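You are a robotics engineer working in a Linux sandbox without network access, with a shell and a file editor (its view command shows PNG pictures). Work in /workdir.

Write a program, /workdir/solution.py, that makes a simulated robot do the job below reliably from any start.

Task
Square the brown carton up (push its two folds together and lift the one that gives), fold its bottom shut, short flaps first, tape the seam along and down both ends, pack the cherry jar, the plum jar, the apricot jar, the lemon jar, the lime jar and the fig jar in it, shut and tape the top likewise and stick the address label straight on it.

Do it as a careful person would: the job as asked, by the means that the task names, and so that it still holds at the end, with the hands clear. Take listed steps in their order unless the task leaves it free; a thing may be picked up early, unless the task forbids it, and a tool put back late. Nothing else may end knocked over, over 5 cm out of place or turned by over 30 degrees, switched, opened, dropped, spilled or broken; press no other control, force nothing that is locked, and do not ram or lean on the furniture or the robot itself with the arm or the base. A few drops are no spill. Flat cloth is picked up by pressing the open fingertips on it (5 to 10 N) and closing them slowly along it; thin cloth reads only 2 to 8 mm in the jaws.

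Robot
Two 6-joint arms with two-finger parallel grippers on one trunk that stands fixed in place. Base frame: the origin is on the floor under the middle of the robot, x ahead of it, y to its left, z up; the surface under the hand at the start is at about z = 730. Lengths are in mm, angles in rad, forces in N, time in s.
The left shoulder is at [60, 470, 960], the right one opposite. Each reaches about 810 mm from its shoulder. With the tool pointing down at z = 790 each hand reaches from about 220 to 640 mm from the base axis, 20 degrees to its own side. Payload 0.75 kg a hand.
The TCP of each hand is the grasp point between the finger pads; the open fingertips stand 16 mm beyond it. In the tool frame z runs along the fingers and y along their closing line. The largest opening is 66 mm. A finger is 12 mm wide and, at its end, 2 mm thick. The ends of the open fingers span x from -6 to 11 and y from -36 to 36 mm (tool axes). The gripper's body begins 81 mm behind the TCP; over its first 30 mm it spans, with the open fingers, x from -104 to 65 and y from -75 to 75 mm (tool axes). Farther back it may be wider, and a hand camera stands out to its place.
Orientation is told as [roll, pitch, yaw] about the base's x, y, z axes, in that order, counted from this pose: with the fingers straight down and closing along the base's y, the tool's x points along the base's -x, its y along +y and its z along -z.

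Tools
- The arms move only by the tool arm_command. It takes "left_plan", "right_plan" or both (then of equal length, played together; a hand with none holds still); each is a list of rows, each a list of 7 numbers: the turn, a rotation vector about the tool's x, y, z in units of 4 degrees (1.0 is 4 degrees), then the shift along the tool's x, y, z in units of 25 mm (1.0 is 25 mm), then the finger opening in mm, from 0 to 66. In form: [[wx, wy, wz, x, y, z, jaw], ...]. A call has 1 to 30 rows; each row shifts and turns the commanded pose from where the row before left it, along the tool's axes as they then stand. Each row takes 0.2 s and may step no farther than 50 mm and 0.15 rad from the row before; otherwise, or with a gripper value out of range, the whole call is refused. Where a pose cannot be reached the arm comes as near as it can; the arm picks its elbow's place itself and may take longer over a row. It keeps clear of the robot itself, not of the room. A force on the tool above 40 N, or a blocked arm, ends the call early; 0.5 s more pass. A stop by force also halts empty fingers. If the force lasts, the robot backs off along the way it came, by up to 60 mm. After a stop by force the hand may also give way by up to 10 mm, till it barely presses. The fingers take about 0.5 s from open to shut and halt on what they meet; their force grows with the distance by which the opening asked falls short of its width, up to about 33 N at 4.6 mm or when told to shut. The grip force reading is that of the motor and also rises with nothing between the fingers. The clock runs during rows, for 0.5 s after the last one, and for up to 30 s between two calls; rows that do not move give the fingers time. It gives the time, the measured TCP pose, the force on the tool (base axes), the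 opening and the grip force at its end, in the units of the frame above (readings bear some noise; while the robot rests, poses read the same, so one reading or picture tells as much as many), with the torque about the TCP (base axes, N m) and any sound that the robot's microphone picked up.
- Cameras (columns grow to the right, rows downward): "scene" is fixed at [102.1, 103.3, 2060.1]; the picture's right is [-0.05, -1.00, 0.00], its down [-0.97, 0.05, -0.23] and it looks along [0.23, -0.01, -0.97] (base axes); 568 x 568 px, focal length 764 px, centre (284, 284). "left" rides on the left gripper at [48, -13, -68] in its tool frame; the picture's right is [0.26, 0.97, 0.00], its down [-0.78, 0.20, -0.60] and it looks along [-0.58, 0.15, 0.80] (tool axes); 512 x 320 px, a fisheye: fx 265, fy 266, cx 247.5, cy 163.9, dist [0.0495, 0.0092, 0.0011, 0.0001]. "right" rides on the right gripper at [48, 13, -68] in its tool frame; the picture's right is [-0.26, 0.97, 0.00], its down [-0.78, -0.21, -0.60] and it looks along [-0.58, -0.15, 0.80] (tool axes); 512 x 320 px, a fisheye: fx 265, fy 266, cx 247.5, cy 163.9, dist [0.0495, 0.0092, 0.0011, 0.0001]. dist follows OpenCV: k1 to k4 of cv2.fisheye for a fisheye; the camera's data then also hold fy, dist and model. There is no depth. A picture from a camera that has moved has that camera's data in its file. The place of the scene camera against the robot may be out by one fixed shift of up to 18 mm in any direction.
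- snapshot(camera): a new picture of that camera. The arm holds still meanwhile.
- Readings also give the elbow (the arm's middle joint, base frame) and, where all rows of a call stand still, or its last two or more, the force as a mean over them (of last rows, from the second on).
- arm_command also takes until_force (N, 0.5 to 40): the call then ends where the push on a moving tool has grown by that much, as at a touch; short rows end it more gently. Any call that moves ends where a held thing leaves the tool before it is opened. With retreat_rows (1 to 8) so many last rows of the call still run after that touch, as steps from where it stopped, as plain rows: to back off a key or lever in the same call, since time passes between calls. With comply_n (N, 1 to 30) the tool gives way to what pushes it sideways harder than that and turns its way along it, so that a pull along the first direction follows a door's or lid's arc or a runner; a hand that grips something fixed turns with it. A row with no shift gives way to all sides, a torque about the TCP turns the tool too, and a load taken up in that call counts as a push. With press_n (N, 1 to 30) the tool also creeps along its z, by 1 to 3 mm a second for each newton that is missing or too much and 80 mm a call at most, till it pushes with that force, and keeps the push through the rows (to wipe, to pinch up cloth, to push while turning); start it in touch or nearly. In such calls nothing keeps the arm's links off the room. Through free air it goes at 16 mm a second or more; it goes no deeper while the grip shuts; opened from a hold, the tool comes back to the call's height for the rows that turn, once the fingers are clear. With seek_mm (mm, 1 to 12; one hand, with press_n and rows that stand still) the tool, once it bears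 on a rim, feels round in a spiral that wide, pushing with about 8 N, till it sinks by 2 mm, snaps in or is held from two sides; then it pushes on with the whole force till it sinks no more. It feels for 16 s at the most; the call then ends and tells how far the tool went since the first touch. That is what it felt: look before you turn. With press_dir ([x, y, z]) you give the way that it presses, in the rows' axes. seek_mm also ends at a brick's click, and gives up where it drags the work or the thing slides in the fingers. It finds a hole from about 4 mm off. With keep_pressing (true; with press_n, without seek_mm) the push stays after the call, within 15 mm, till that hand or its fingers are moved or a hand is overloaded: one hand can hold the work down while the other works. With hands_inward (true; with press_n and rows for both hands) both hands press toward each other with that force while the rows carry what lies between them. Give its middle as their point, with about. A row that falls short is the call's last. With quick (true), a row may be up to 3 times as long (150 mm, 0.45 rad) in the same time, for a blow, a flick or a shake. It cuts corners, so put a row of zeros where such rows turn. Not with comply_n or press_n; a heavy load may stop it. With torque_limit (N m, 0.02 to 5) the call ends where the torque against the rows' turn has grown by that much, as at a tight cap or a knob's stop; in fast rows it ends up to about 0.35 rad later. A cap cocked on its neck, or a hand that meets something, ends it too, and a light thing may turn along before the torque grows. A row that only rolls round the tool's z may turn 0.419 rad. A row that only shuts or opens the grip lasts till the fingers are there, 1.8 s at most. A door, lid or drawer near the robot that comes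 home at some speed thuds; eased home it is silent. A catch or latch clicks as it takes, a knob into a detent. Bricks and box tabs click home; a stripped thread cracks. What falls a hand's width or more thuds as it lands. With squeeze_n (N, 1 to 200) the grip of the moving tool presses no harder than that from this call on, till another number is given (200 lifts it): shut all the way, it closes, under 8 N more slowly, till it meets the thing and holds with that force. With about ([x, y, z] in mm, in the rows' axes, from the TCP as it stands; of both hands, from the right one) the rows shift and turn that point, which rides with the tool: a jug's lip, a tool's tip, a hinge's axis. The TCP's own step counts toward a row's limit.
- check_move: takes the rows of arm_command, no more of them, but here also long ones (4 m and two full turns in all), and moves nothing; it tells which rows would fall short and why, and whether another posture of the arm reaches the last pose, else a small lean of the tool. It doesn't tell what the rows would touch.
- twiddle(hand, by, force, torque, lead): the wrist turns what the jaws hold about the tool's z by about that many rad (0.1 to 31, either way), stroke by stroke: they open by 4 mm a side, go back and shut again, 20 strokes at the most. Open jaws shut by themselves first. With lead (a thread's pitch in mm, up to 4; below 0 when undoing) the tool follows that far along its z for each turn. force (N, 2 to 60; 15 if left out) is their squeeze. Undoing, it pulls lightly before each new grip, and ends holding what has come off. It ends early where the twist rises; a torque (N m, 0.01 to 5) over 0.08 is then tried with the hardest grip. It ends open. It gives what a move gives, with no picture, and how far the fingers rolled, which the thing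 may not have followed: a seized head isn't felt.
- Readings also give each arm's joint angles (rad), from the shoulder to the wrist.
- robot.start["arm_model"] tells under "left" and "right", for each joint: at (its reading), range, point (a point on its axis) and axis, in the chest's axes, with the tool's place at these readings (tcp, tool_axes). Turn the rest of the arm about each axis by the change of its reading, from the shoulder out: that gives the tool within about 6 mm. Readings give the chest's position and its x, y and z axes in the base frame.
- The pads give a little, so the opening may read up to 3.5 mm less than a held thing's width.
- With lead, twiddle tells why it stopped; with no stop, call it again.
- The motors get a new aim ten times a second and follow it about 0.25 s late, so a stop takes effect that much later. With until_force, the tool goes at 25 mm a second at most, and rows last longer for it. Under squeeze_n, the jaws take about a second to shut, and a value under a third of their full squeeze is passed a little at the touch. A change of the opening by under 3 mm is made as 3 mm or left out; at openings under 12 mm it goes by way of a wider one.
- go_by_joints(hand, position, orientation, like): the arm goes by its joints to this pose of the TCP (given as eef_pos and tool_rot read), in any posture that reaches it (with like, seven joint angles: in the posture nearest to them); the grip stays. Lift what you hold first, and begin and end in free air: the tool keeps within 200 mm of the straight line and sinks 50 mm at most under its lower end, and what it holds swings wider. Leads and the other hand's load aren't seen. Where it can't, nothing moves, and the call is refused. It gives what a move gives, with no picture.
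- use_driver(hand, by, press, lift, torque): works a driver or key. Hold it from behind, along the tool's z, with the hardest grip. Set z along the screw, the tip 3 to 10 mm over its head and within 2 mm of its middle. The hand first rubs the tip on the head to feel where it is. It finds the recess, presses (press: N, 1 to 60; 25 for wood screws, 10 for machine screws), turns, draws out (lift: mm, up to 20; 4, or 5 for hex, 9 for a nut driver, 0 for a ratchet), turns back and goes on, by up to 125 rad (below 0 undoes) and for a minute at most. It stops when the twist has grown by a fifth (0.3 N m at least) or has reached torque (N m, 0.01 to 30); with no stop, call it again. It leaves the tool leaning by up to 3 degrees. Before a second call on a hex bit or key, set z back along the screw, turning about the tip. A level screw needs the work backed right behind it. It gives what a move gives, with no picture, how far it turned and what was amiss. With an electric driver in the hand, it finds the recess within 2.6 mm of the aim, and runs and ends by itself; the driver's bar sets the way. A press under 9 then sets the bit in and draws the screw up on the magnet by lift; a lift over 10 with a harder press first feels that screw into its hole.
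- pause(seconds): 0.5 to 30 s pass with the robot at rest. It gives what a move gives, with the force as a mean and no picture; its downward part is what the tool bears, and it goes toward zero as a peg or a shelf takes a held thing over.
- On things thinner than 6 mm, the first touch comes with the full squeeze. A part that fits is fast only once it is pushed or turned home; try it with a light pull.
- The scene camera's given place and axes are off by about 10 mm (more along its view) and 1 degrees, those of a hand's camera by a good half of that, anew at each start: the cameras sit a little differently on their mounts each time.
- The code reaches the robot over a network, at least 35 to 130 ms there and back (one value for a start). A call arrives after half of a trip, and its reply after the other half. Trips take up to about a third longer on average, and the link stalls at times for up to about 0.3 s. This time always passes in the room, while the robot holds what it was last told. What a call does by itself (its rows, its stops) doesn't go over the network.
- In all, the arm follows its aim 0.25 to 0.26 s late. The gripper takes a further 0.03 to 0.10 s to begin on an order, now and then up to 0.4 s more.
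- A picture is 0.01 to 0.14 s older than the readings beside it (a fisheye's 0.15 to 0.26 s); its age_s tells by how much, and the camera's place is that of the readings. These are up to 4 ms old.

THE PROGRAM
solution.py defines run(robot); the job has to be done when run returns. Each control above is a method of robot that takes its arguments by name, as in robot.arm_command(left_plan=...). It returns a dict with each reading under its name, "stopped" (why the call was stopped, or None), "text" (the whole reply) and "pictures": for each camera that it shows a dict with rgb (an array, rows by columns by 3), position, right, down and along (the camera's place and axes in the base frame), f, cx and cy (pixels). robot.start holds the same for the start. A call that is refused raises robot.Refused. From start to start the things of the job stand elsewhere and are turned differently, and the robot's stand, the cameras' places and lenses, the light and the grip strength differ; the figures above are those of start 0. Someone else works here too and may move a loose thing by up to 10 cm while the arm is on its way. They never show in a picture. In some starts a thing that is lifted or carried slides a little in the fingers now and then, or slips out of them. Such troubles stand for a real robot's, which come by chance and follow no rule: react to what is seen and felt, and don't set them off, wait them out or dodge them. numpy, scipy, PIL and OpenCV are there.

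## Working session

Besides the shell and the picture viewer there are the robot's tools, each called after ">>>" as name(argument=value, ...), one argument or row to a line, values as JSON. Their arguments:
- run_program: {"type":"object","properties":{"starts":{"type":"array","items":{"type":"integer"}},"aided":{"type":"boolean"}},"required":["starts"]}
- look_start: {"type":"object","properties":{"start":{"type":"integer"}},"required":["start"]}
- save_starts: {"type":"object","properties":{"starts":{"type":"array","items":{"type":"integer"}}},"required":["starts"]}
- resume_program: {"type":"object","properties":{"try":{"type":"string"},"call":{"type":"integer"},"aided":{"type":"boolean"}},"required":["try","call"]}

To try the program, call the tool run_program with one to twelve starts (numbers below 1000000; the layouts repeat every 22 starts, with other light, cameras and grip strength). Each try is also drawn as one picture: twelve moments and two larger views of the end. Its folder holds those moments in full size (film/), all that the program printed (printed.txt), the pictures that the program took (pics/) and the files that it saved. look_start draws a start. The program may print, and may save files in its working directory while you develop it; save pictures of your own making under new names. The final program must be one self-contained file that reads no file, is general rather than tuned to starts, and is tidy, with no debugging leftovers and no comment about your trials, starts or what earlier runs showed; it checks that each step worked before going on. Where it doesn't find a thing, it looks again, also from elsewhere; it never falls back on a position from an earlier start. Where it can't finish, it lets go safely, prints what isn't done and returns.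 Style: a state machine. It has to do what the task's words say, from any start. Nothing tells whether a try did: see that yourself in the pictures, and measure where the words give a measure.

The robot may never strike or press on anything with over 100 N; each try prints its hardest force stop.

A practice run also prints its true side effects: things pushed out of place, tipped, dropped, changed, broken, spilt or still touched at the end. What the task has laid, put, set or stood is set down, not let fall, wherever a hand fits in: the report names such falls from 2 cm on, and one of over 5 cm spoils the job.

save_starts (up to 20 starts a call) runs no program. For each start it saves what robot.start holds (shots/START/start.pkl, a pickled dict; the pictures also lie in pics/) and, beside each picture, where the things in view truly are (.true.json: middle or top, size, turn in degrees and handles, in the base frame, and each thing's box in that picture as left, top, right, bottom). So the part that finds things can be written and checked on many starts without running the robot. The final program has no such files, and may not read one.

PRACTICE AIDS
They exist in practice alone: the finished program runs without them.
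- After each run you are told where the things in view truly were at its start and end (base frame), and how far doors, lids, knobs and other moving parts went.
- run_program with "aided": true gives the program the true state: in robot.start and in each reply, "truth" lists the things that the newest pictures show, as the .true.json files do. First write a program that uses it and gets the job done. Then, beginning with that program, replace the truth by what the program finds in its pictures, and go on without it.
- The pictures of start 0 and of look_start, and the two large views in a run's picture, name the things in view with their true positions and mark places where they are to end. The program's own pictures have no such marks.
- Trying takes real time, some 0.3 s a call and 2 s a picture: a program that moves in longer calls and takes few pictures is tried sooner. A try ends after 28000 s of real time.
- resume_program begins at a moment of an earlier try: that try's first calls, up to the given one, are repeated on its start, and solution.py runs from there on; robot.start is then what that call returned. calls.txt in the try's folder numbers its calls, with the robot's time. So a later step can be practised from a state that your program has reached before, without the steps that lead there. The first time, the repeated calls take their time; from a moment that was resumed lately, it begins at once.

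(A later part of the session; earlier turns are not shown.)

```bash
cd /workdir; cat dev/harness.py dev/mk.py /tmp/t6.py dev/env.py dev/t_fit.py dev/dry.py dev/dry_stubs.py dev/dryall.sh
```

```text
# ---- dev only
import pickle, sys, types, base64, traceback
np.set_printoptions(precision=2, suppress=True, linewidth=170)
DRY = False
import builtins
def _log(*a):
    if DRY: return builtins.print(*a)
    with open('log.txt', 'a') as f: builtins.print(*a, file=f)
_M = types.ModuleType('sol'); sys.modules['sol'] = _M; _mod = Rig.__module__
for _n, _c in list(globals().items()):
    if isinstance(_c, type) and _c.__module__ == _mod and _n[0] != '_' and _n not in dir(__import__('builtins')): _c.__module__ = 'sol'; setattr(_M, _n, _c)
_call = Rig.call
def _logged(self, name, **a):
    self.n = getattr(self, 'n', 0) + 1
    r = _call(self, name, **a)
    if 'truth' in r: self.truth = {t['name'].replace('brown carton ', ''): t for t in r['truth']}
    if 'time' in r: self.time = r['time']
    if 'left_force' in r: self.F = {s: r[s + '_force'] for s in SIDE}
    odd = [l[:150] for l in r['text'].split('\n') if l and not l.startswith(('left_', 'right_', 'chest', 'time', 'left joints allow', 'right joints allow', 'hardest press', 'stops so far'))]
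    if odd and name not in ('snapshot', 'go_by_joints'): _log('  note:', odd)
    if name == 'arm_command' and not DRY:
        for s in SIDE:
            if s + '_plan' in a:
                m = self[s]; q = nearest_posture(s, m.sent, m.angles)
                if q is not None: _log(f"     #{self.n} {s[0]} n{len(a[s + '_plan'])} lag{_ints((m.sent - m.told)[:3, 3])} {apart(m.sent, m.told)[1]:.0f}d dq{np.round(np.degrees(q - m.angles), 1).tolist()} F{_ints(r[s + '_force'])} g{m.gap:.1f}".replace(', ', ','))
    return r
Rig.call = _logged
_pic = Rig.picture
def _picture(self, camera):
    p = _pic(self, camera)
    if not DRY:
        pickle.dump(dict(pic=p.__dict__.copy(), truth=getattr(self, 'truth', None), q={s: self[s].q for s in SIDE}, state=getattr(self, 'state', None), fix=getattr(self, 'fix', None),
                         expect=getattr(self, 'expected', None)), open(f'p_{self.n:03d}_{camera}.pkl', 'wb'))
    return p
Rig.picture = _picture
def _ints(v): return np.round(v).astype(int).tolist()
def true_tube(g):
    t = g.truth; th = getattr(g, 'th', 90.0)
    for k in ('left wall', 'right wall'):
        if k in t: th = t[k]['now']
    if 'back wall' in t: th = 180 - t['back wall']['now']
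    g.th = th; d = vec(-cos(th), sin(th), 0) * 75; u = 105 * X
    P = {'back wall': d, 'left wall': u, 'right wall': -u}
    for e, s in (('bottom', -1), ('top', 1)):
        P[f'front {e} flap'] = -d + Z * 56 * s; P[f'back {e} flap'] = d + Z * 56 * s
        P[f'left {e} flap'] = u + Z * 52 * s; P[f'right {e} flap'] = -u + Z * 52 * s
    A = [p for k, p in P.items() if k in t]; B = [t[k]['pivot'] if 'flap' in k else t[k]['centre'] for k in P if k in t]
    if 'inside' in t: A.append(-d + vec(0, 75, -50)); B.append(t['inside']['top'])
    if len(A) < 3: return None
    A = np.array(A); B = np.array(B, float); U, _, V = np.linalg.svd((B - B.mean(0)).T @ (A - A.mean(0)))
    R = U @ np.diag([1, 1, np.linalg.det(U @ V)]) @ V
    return g.fix @ pose(B.mean(0) - R @ A.mean(0), R), th, P
def true_carton(g, guess):
    r = true_tube(g)
    if r is None: return guess
    C, th, P = r
    if abs(C[2, 2]) < 0.7:
        p = apply(C, P['front top flap'] * (1, 1, 0)); L = Lying(p[0], p[1], heading(C[:3, 2]), th); L.tilt = C[2, :3]
        return L
    end = 'top' if C[2, 2] > 0 else 'bottom'; ref = guess.yaw if isinstance(guess, Standing) else 40
    yaw = ref + wrap(heading(C[:3, 0]) - ref, 180); flaps = list(guess.flaps) if isinstance(guess, Standing) else [0] * 4
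    for k, p in P.items():
        if end in k and k in g.truth: flaps[round((heading(C[:3, :3] @ (p * (1, 1, 0))) - yaw) / 90) % 4] = g.truth[k]['now']
    S = Standing(*C[:2, 3], yaw, wrap(heading(C[:3, :3] @ P['back wall']) - yaw - 90, 180), *flaps, rim=guess.rim if isinstance(guess, Standing) else C[2, 3] + 56); S.tilt = vec(*C[2, :2], C[2, 3] + 56)
    return S
def _show(c): return f"{type(c).__name__[0]}{_ints(c.values)}" + (f" t{np.round(c.tilt, 2).tolist()}" if hasattr(c, 'tilt') else '')
def _note(self, tag):
    g = self.rig; t = f"  [{getattr(g, 'time', 0):.0f}] {tag}"
    for s in SIDE:
        m = g[s]; A = m.at
        if np.abs(m.goal - PARK).max() > 0.06: t += f" {s[0].upper()} e{_ints(A[:3,3]-m.aimed[:3,3])} {apart(A,m.aimed)[1]:.0f}d F{_ints(g.F[s])} g{m.gap:.0f}"
    if not DRY and hasattr(g, 'fix') and self.carton is not None: t += ' ' + _show(true_carton(g, self.carton))
    if not DRY and len(g.loads['left']) and 'red tape gun' in g.truth and hasattr(self, 'gun_grip'):
        B = inv(true_carton(g, self.carton).T) @ true_gun(g, g['left'].at[:3, :3] @ self.gun_grip[:3, :3]); t += f" roller{_ints(B[:3, 3])} h{math.degrees(math.atan2(-B[2, 0], -B[0, 0])):.0f} ax{_ints(57 * B[[0, 2], 2])}"
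    if not DRY: _log(t.replace(', ', ','))
Job.note = _note
_expect = Job.expect
def _expect2(self, c): _expect(self, c); self.rig.expected = (type(c).__name__, c.values, getattr(c, 'rim', None))
Job.expect = _expect2
def _true_look(self, park=True):
    g = self.rig
    if park: g.park()
    if DRY: return self.expect(self.carton or Lying(*DRY_FLAT))
    self.scene = g.picture('scene')
    if not hasattr(g, 'fix'):
        d = np.array([self.jars[k] - g.truth[k + ' jar']['centre'] for k in self.jars if k + ' jar' in g.truth]); g.fix = pose([*np.median(d, 0)[:2], 0]); _log('  fix', g.fix[:2, 3], 'spread', d[:, :2].std(0))
    keep = g.truth
    if true_tube(g) is None:
        for c in ('right', 'left'):
            g.call('snapshot', camera=c)
            if true_tube(g) is not None: break
    self.expect(true_carton(g, self.carton)); _log(f"  [{g.time:.0f}] look {_show(self.carton)}".replace(', ', ','))
if not hasattr(Job, 'look') or TRUE_LOOK: Job.look = _true_look
def _dump(job, state):
    g = job.rig; keep = g.robot, g.reading; g.robot = g.reading = None
    sc = job.__dict__.pop('scene', None); job.scene = sc if state in ('make_room', 'pack') else None; pickle.dump((job, state), open(f'ck_{g.n:03d}_{state}.pkl', 'wb')); g.robot, g.reading = keep; job.scene = sc
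def run(robot):
    if RESUME:
        job, state = pickle.loads(base64.b64decode(RESUME)); job.rig.robot = robot; job.rig.reading = robot.start
        for a in job.rig.arms.values(): a.read(robot.start); a.__dict__.setdefault('bearing', np.zeros(3))
        state = FIRST or state; job.__dict__.setdefault('packed', {})
        if job.scene is None and state in ('draw_near', 'pack', 'make_room', 'fetch_label'): job.look()
        if not hasattr(job, 'label'): job.look(); job.find_label(); print('  label', job.label[:3, 3], heading(job.label[:3, 0]))
    else: job, state = Job(robot), 'survey'
    last = None; count = 0; visits = {}
    while state not in ('end', STOP):
        job.rig.state = state; _log(f"{state} @{getattr(job.rig, 'n', 0)}"); count = count + 1 if state == last else 0; last = state
        visits[state] = visits.get(state, 0) + 1
        if visits[state] > 16: print('LOOP', state); break
        try: state = getattr(job, state)()
        except Trouble as e:
            print('TROUBLE', state, str(e)[:110], [f.lineno for f in traceback.extract_tb(sys.exc_info()[2])][1:]); job.note('at'); 
            if not DRY: job.rig.picture('scene')
            break
        if not DRY: _dump(job, state)
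def true_gun(g, guess):
    t = g.truth.get('red tape gun')
    if not t: return None
    c = np.array(t['centre']); h = np.array(t['handles'][0]); yaw = math.radians(t['yaw'])
    def res(w):
        R = guess @ spin(w)
        return [*(R @ vec(-93.4, -18.3, 0) - (h - c)), 100 * (math.acos(np.clip(R[2, 2], -1, 1)) - math.radians(t['tilt'])), 100 * (R[1, 0] * math.cos(yaw) - R[0, 0] * math.sin(yaw)), *(w * (300 if len(g.loads['left']) else 0.5, 0.5, 0.5))]
    R = guess @ spin(least_squares(res, np.full(3, 1e-3)).x)
    return g.fix @ pose(c + R @ vec(141.5, -50.5, 0), R)
def _find_gun(self, close=False):
    g = self.rig
    if DRY: return pose([550, 459, 755])
    if not close:
        g.begin(56, left=[[pose([450, 520, 1000], turn(Z, 150) @ DOWN)]]); g.picture('scene')
    g.picture('left'); G = true_gun(g, np.eye(3)); _log('  gun', _ints(G[:3, 3]), round(heading(G[:3, 0]))); return G
def _feel_gun(self):
    g = self.rig; A = g['left'].at
    if DRY: H = pose(0 * Z, turn(Y, -8)) @ inv(GUN_GRASP)
    else:
        g.loads['left'] = gun_load(inv(GUN_GRASP)); g.picture('left'); H = inv(A) @ true_gun(g, A[:3, :3] @ inv(GUN_GRASP)[:3, :3]); _log('  grip', _ints(H[:3, 3]), _ints(np.degrees(rotvec(H[:3, :3] @ GUN_GRASP[:3, :3]))))
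    self.gun_grip = H; g.loads['left'] = gun_load(H)
if not hasattr(Job, 'find_gun') or TRUE_LOOK: Job.find_gun = _find_gun; Job.feel_gun = _feel_gun
_travel = Traveller.travel
def _tr(self, jaw=None, **goals):
    _travel(self, jaw, **goals)
    for s in goals:
        if np.abs(self[s].q - self[s].goal).max() > 0.1: _log('  OFF', s, self[s].q, self[s].goal)
Traveller.travel = _tr
"""mk.py [from=RUN:state[:k]] [first=state] [stop=state] [quiet] [see] [extra files] -> solution.py"""
import sys, glob, base64, os, py_compile
os.chdir('/workdir'); o = dict(a.split('=') for a in sys.argv[1:] if '=' in a); extra = [a for a in sys.argv[1:] if a.endswith('.py')]
src = ''.join(open(f).read() for f in sorted(glob.glob('src/[a-y]_*.py')))
resume = None
if 'from' in o:
    run, state, *k = o['from'].split(':'); d = sorted(glob.glob(f'runs/{run}*'))[-1]
    f = sorted(glob.glob(f'{d}/ck_*_{state}.pkl'))[int(k[0]) if k else 0]; resume = base64.b64encode(open(f, 'rb').read()).decode()
    n = int(os.path.basename(f).split('_')[1]); print('resume', os.path.basename(d), n, open(d + '/calls.txt').read().split('\n')[n - 1])
src += f"\nRESUME = {resume!r}\nFIRST = {o.get('first')!r}\nSTOP = {o.get('stop')!r}\nQUIET = {'quiet' in sys.argv}\nTRUE_LOOK = {'see' not in sys.argv}\n"
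src += open('dev/harness.py').read() + ''.join(open(f).read() for f in extra)
open('solution.py', 'w').write(src); py_compile.compile('solution.py', doraise=True)
exec(open('/workdir/dev/t_fit.py').read())
exec(h[h.index('def true_gun'):h.index('def _find_gun')])
def outline(view, points, spacing=5):
    """Points along the outline of a convex solid, and the outward direction at each of them in the view."""
    pixels = view.project(points)
    hull = cv2.convexHull(pixels.astype(np.float32), returnPoints=False).ravel()
    along, outward = [], []
    for a, b in zip(hull, np.roll(hull, -1)):
        length = np.linalg.norm(pixels[b] - pixels[a])
        n = min(int(length / spacing + 0.7), 80)
        along += [points[a] + (points[b] - points[a]) * (k + 0.5) / n for k in range(n)]
        outward += [(pixels[b] - pixels[a])[::-1] * (1, -1) / length] * n
    return np.array(along), np.array(outward)
def vproject(self, points):
    p = (points - self.origin) @ self.R
    return self.half + self.focal * p[..., :2] / np.maximum(p[..., 2:], 5)
View.project=vproject
def solids(K):
    R,hw,zc,cx,cy,r,hx,hh=K
    top=R*CIRCLE+(cx,cy,zc+hw)
    return np.vstack([top,top-2*hw*Z]),top,((CORNERS*(65-r,11-r,hh-r))[:,None]+r*BALL).reshape(-1,3)+(hx-65,32,0)
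K0=vec(55,24,0,-106,58,6,-165,16)
def edges(view,T,S,reach,images):
    out=[]; cover=view.draw([apply(T,S[2])])
    for k,(solid,image) in enumerate(zip(S,images)):
        points,outward=outline(view,apply(T,solid)); offsets=np.linspace(-reach,reach,4*int(reach)+1)
        px=(view.project(points)[:,None]+outward[:,None]*offsets[:,None]).astype(np.float32)
        samp=lambda im:cv2.remap(im,px[...,0],px[...,1],cv2.INTER_LINEAR)
        ok=samp(view.shown.astype(np.uint8)).all(1)
        if k<2: ok&=~samp(cover).any(1)
        slope=np.linalg.norm(np.gradient(samp(image).reshape(*px.shape[:2],-1),axis=1),axis=-1)
        slope=cv2.GaussianBlur(slope,(5,3),1.0)*np.exp(-0.5*(offsets/reach)**2)
        miss=offsets[slope.argmax(1)]; w=ok*np.minimum(slope.max(1)/0.01,1)
        out.append((points[ok],outward[ok],miss[ok],w[ok]))
    return [np.concatenate(x) for x in zip(*out)]
def images_of(view):
    c=view.colours; r,g,b=np.moveaxis(c,-1,0); red=(r-g)/(r+g+0.03); col=np.dstack([np.sqrt(c),view.warmth]).astype(np.float32)
    return col,col,np.minimum(red,0.3).astype(np.float32)
def trace_gun(view,guess,S):
    T=guess; images=images_of(view); x=np.zeros(6); G=pose(GUN_GRASP[:3,3]); doubt=vec(6,2,5,1,8,3)
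    place=lambda x:guess@G@pose(x[:3]*doubt[:3],spin(np.radians(x[3:]*doubt[3:])))@inv(G)
    for reach in (20,12,8,5,4,3):
        T=place(x); P,N,m,w0=edges(view,T,S,reach,images); L=apply(inv(T),P); base=view.project(P)
        J=np.column_stack([((view.project(apply(place(x+0.01*e),L))-base)*N).sum(1)/0.01 for e in np.eye(6)])
        d=np.zeros(6)
        for it in range(12):
            s=max(reach/4*0.8**it,1); w=w0/(1+((m-J@d)/s)**2)**2/s**2/10
            d=np.linalg.solve(J.T*w@J+np.eye(6),J.T*w@m-x)
        x=x+d
    r=m-J@d
    return place(x),np.sum(w0*(np.abs(r)<1.5))/len(r),np.sum(w0/(1+r*r))
D=[]
for f in sorted(glob.glob('/workdir/runs/0[5-9]*/p_*_left.pkl')):
    if f[14:17] in('063','064','066','067','068'): continue
    p,d=pic(f)
    if d['state'] not in('fetch_gun','aim_gun','tape') or not d['truth'] or 'red tape gun' not in d['truth'] or d['truth']['red tape gun']['centre'][2]<800: continue
    g=types.SimpleNamespace(truth=d['truth'],fix=d['fix'],loads={'left':[1]}); A=forward('left',d['q']['left']); T=true_gun(g,A[:3,:3]@inv(GUN_GRASP)[:3,:3])
    G0=A@gun_grip(40 if f[14:17]>'07' else 8); D.append((f[14:30],p,View(p,apply(G0,[-175,32,16]),75,0.4),G0,T,A))
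ints=lambda v:np.round(v,1).tolist()
def report(K):
    ims=[]; S=solids(K)
    for n,p,v,G0,T,A in D:
        t0=time.process_time(); G,sh,_=trace_gun(v,G0,S); E=inv(T)@G
        print(n,f'{sh:.2f}','roller err',ints(E[:3,3]),ints(np.degrees(rotvec(E[:3,:3]))),'grip',ints((inv(A)@G)[:3,3]),'true',ints((inv(A)@T)[:3,3]),f'{time.process_time()-t0:.1f}s')
        ims.append((overlay(p,None,[apply(G,s) for s in S],apply(G0,[-175,32,16]),75),n))
    sheet(ims[-18:],6)
if __name__=='__main__': report(K0)
import sys, glob, pickle
exec(''.join(open(f).read() for f in sorted(glob.glob('/workdir/src/[a-y]_*.py'))))
np.set_printoptions(precision=2, suppress=True, linewidth=170)
class _R: start = pickle.load(open('/workdir/shots/0/start.pkl', 'rb'))
job = Job(_R); rig = job.rig
def best(side, paths):
    return max([rig.ease(side, q, p) for p in paths for q in postures(side, p[0])] + [-1])
def limits(side, path):
    q = postures(side, path[0]); 
    if not q: return 'far'
    q = q[0]; out = [q]
    for T in path[1:]:
        q = nearest_posture(side, T, q)
        if q is None: return 'far'
        out.append(q)
    return np.min(out, 0), np.max(out, 0)
import types
M = types.ModuleType('sol'); sys.modules['sol'] = M; M.__dict__.update(globals())
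def ck(run, state, k=0):
    global job, rig
    job, _ = pickle.load(open(sorted(glob.glob(f'/workdir/runs/{run}*/ck_*_{state}.pkl'))[k], 'rb')); rig = job.rig
    for a in rig.arms.values(): a.__dict__.setdefault('bearing', np.zeros(3))
def pic(f):
    d = pickle.load(open(f, 'rb')); p = Picture.__new__(Picture); p.__dict__.update(d['pic']); return p, d
exec(open('/workdir/dev/env.py').read())
import time
from PIL import Image, ImageDraw
h=open('/workdir/dev/harness.py').read(); exec(h[h.index('def true_tube'):h.index('def _show')])
def overlay(p,c,solids,centre,reach=210):
    v=View(p,centre,reach,reach/140); im=np.clip(v.colours,0,1.2)**0.7/1.14*255; d=v.draw(solids); e=np.zeros(d.shape,bool); e[1:]|=d[1:]!=d[:-1]; e[:,1:]|=d[:,1:]!=d[:,:-1]
    im[e]=0.5*im[e]+(0,60,127); return Image.fromarray(im.astype(np.uint8))
def sorted_plates(p,c): return c.plates(p.T[:3,3])
def sheet(ims,cols=6,name='a'):
    w,hh=ims[0][0].size; W=Image.new('RGB',(cols*w,hh*((len(ims)+cols-1)//cols)))
    for k,(im,t) in enumerate(ims): ImageDraw.Draw(im).text((3,3),t,fill=(255,0,0)); W.paste(im,(w*(k%cols),hh*(k//cols)))
    W.save(f'/workdir/v/{name}.png')
def truth_of(d,guess):
    g=types.SimpleNamespace(truth=d['truth'],fix=d['fix'] if d['fix'] is not None else np.eye(4)); 
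    if isinstance(guess,Lying): g.th=guess.opening
    c=true_carton(g,guess); return None if c is guess else c
"""dry run of solution.py on a kinematic stand-in"""
import sys, pickle, time
sys.path.insert(0, '/workdir/dev')
exec(compile(open('/workdir/solution.py').read(), 'solution.py', 'exec'))
from layouts import flat, true_things
DRY = True; st = int(sys.argv[1]) if len(sys.argv) > 1 else 0
c, yaw, a, b = flat(st); DRY_FLAT = (*(c + 75 * b), yaw, 2)
PLAY[:] = 0; SAG[:] = 0; STIFFNESS[:] = 1e9
class Fake:
    class Refused(Exception): pass
    def __init__(s):
        s.start = pickle.load(open(f'/workdir/shots/{st}/start.pkl', 'rb')); s.start.pop('truth', None); s.t = 0; s.q = {k: np.delete(s.start[k + '_joint angles'], 2) for k in SIDE}; s.jaw = {k: 66 for k in SIDE}; s.worst = {}
    def reply(s):
        r = dict(s.start, text='', stopped=None, time=s.t)
        for k in SIDE:
            T = forward(k, s.q[k]); R = T[:3, :3] @ DOWN
            r.update({k + '_eef_pos': T[:3, 3], k + '_joint angles': np.insert(s.q[k], 2, 0), k + '_finger_gap': s.jaw[k], k + '_tool_rot': [math.atan2(R[2, 1], R[2, 2]), -math.asin(np.clip(R[2, 0], -1, 1)), math.atan2(R[1, 0], R[0, 0])]})
        return r
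    def arm_command(s, **p):
        plans = {k: p[k + '_plan'] for k in SIDE if k + '_plan' in p}; n = len(next(iter(plans.values()))); s.t += 0.2 * n + 0.7
        for i in range(n):
            for k, rows in plans.items():
                r = rows[i]; q = nearest_posture(k, forward(k, s.q[k]) @ pose(np.array(r[3:6]) * 25, spin(np.radians(r[:3]) * 4)), s.q[k]); s.q[k] = q; s.jaw[k] = r[6]
                w = s.worst.setdefault(G.state, {}); w[k] = min(w.get(k, 9), margin(k, q)); pts, rad = arm_balls(k, q)
                w['room'] = min(w.get('room', 999), min((bl.distance(pts[2:]) - rad[2:] + (50 if j == 0 else 0)).min() for j, bl in enumerate(ROOM)))
            (p1, r1), (p2, r2) = [arm_balls(k, s.q[k]) for k in SIDE]; w['arms'] = min(w.get('arms', 999), (np.linalg.norm(p1[:, None] - p2, axis=-1) - r1[:, None] - r2).min()); w['t'] = s.t
        return s.reply()
    def go_by_joints(s, hand, like, **k): s.q[hand] = np.delete(like, 2); s.t += 2; return s.reply()
    def pause(s, seconds): s.t += seconds; return s.reply()
    def snapshot(s, camera): return s.reply()
def calibrate(rig, pictures): return {k: vec(*true_things(st)[k + ' jar']['centre'][:2], LID_LEVEL) for k in JARS if k + ' jar' in true_things(st)}
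_init = Job.__init__
def _i(self, robot):
    global G; _init(self, robot); G = self.rig
Job.__init__ = _i
exec(open('/workdir/dev/dry_stubs.py').read())
LOG = []; import faulthandler; faulthandler.dump_traceback_later(100, exit=True)
_log = lambda *a: LOG.append(str(a[0]).split()[0])
R = Fake(); t0 = time.time(); run(R)
if 'v' in sys.argv:
    for k, w in R.worst.items(): print(f'{k:12s}', ' '.join(f'{a}={b:.2f}' if a in SIDE else f'{a}={b:.0f}' for a, b in w.items()))
print(f"start {st}: {G.state} t={R.t:.0f} jar moves {getattr(R, 'moves', 0)} slides {LOG.count('slide')} cpu {time.time() - t0:.0f}", {k: (round(w['room']), round(w['arms'])) for k, w in R.worst.items() if w['room'] < -5 or w['arms'] < -10})
def _spots(self):
    lo = {21: -125, 3: -225, 14: -225}.get(st, -275); out = []; B = feeder_blocks(self.label)
    for x in range(260, 610, 15):
        for y in range(lo, 400, 15):
            p = vec(x, y, LID_LEVEL)
            if min(b.distance(p) for b in B) > 44 and self.carton.block().distance(vec(x, y, 735)) > 44: out.append(p)
    return out
Job.free_spots = _spots
def _fl(self):
    t = true_things(st).get('address label', {'centre': [600, -100, 805], 'yaw': -90}); self.label = pose(t['centre'], turn(Z, t['yaw'] + 90)); self.rig.blocks['feeder'] = feeder_blocks(self.label)[0]
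Job.find_label = _fl
Job.spot_jar = lambda self, picture, name: self.jars[name]
Rig.picture = lambda self, camera: None
Job.scene = None
_grip = Rig.grip
def _g(self, side, jaw, hold=0):
    _grip(self, side, 47 if jaw == 0 and self.state in ('make_room', 'pack', 'draw_near') else jaw, hold)
Rig.grip = _g
Rig.touch_down = lambda self, *sides, reach=0: [6] * len(sides)
_sj = Job.set_jar
def _sj2(self, side, path, jaw):
    R.moves = getattr(R, 'moves', 0) + 1; _sj(self, side, path, jaw)
Job.set_jar = _sj2
cd /workdir; cp solution.py /tmp/dry_solution.py
(for s in 0 1 2 3 4 5 6 7 8 9 10; do timeout 150 python3 dev/dry.py $s 2>&1 | tail -3; done > /tmp/d1.txt) &
(for s in 11 12 13 14 15 16 17 18 19 20 21; do timeout 150 python3 dev/dry.py $s 2>&1 | tail -3; done > /tmp/d2.txt) &
wait; cat /tmp/d1.txt /tmp/d2.txt
```

```bash
cd /workdir; cat /tmp/t2.py; ls /tmp/*.py; ls runs | tail -15
```

```text
exec(open('/workdir/dev/t_fit.py').read())
S=lambda pl,*f,rim=917: Standing(*pl,0,*f,rim=rim)
L=[((144,150,152),Lying(384,156,-12,88)),((166,173,175),S(FOLD_PLACE,0,0,0,0)),((212,217,219),S(FOLD_PLACE,82,0,82,0)),((241,247,249),S(TAPE_PLACE,85,0,85,31)),((275,282,284),S(TAPE_PLACE,85,51,85,51))]
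ims=[]
for ns,g in L:
    P=[pic(glob.glob(f'/workdir/runs/091_start9/p_{n}_*.pkl')[0]) for n in ns]; d=P[-1][1]; P=[p for p,_ in P]
    for sub in (P,P[:2],P[:1],P[1:2],P[2:]):
        t0=time.process_time(); c,ok=fit_carton(sub,g,g.hinges); t=truth_of(d,g)
        print(ns,len(sub),sub[0].camera,d['state'],f'{ok:.3f} {time.process_time()-t0:.1f}s',np.round(c.values).astype(int),None if t is None else np.round(c.values-t.values,1))
        if len(sub)==3:
            for p in P: ims.append((overlay(p,c,sorted_plates(p,c),middle_of(c)),str(ns)))
sheet(ims,6)
/tmp/dry_solution.py
/tmp/r.py
/tmp/s1.py
/tmp/s2.py
/tmp/s3.py
/tmp/s4.py
/tmp/s5.py
/tmp/s6.py
/tmp/t1.py
/tmp/t2.py
/tmp/t3.py
/tmp/t4.py
/tmp/t5.py
/tmp/t6.py
/tmp/t7.py
/tmp/t8.py
/tmp/xd.py
087_start0
088_start0
089_start0
090_start14
090_start3
090_start7
091_start12
091_start14
091_start3
091_start7
091_start9
092_start7
093_start7
094_start7
095_start7
```

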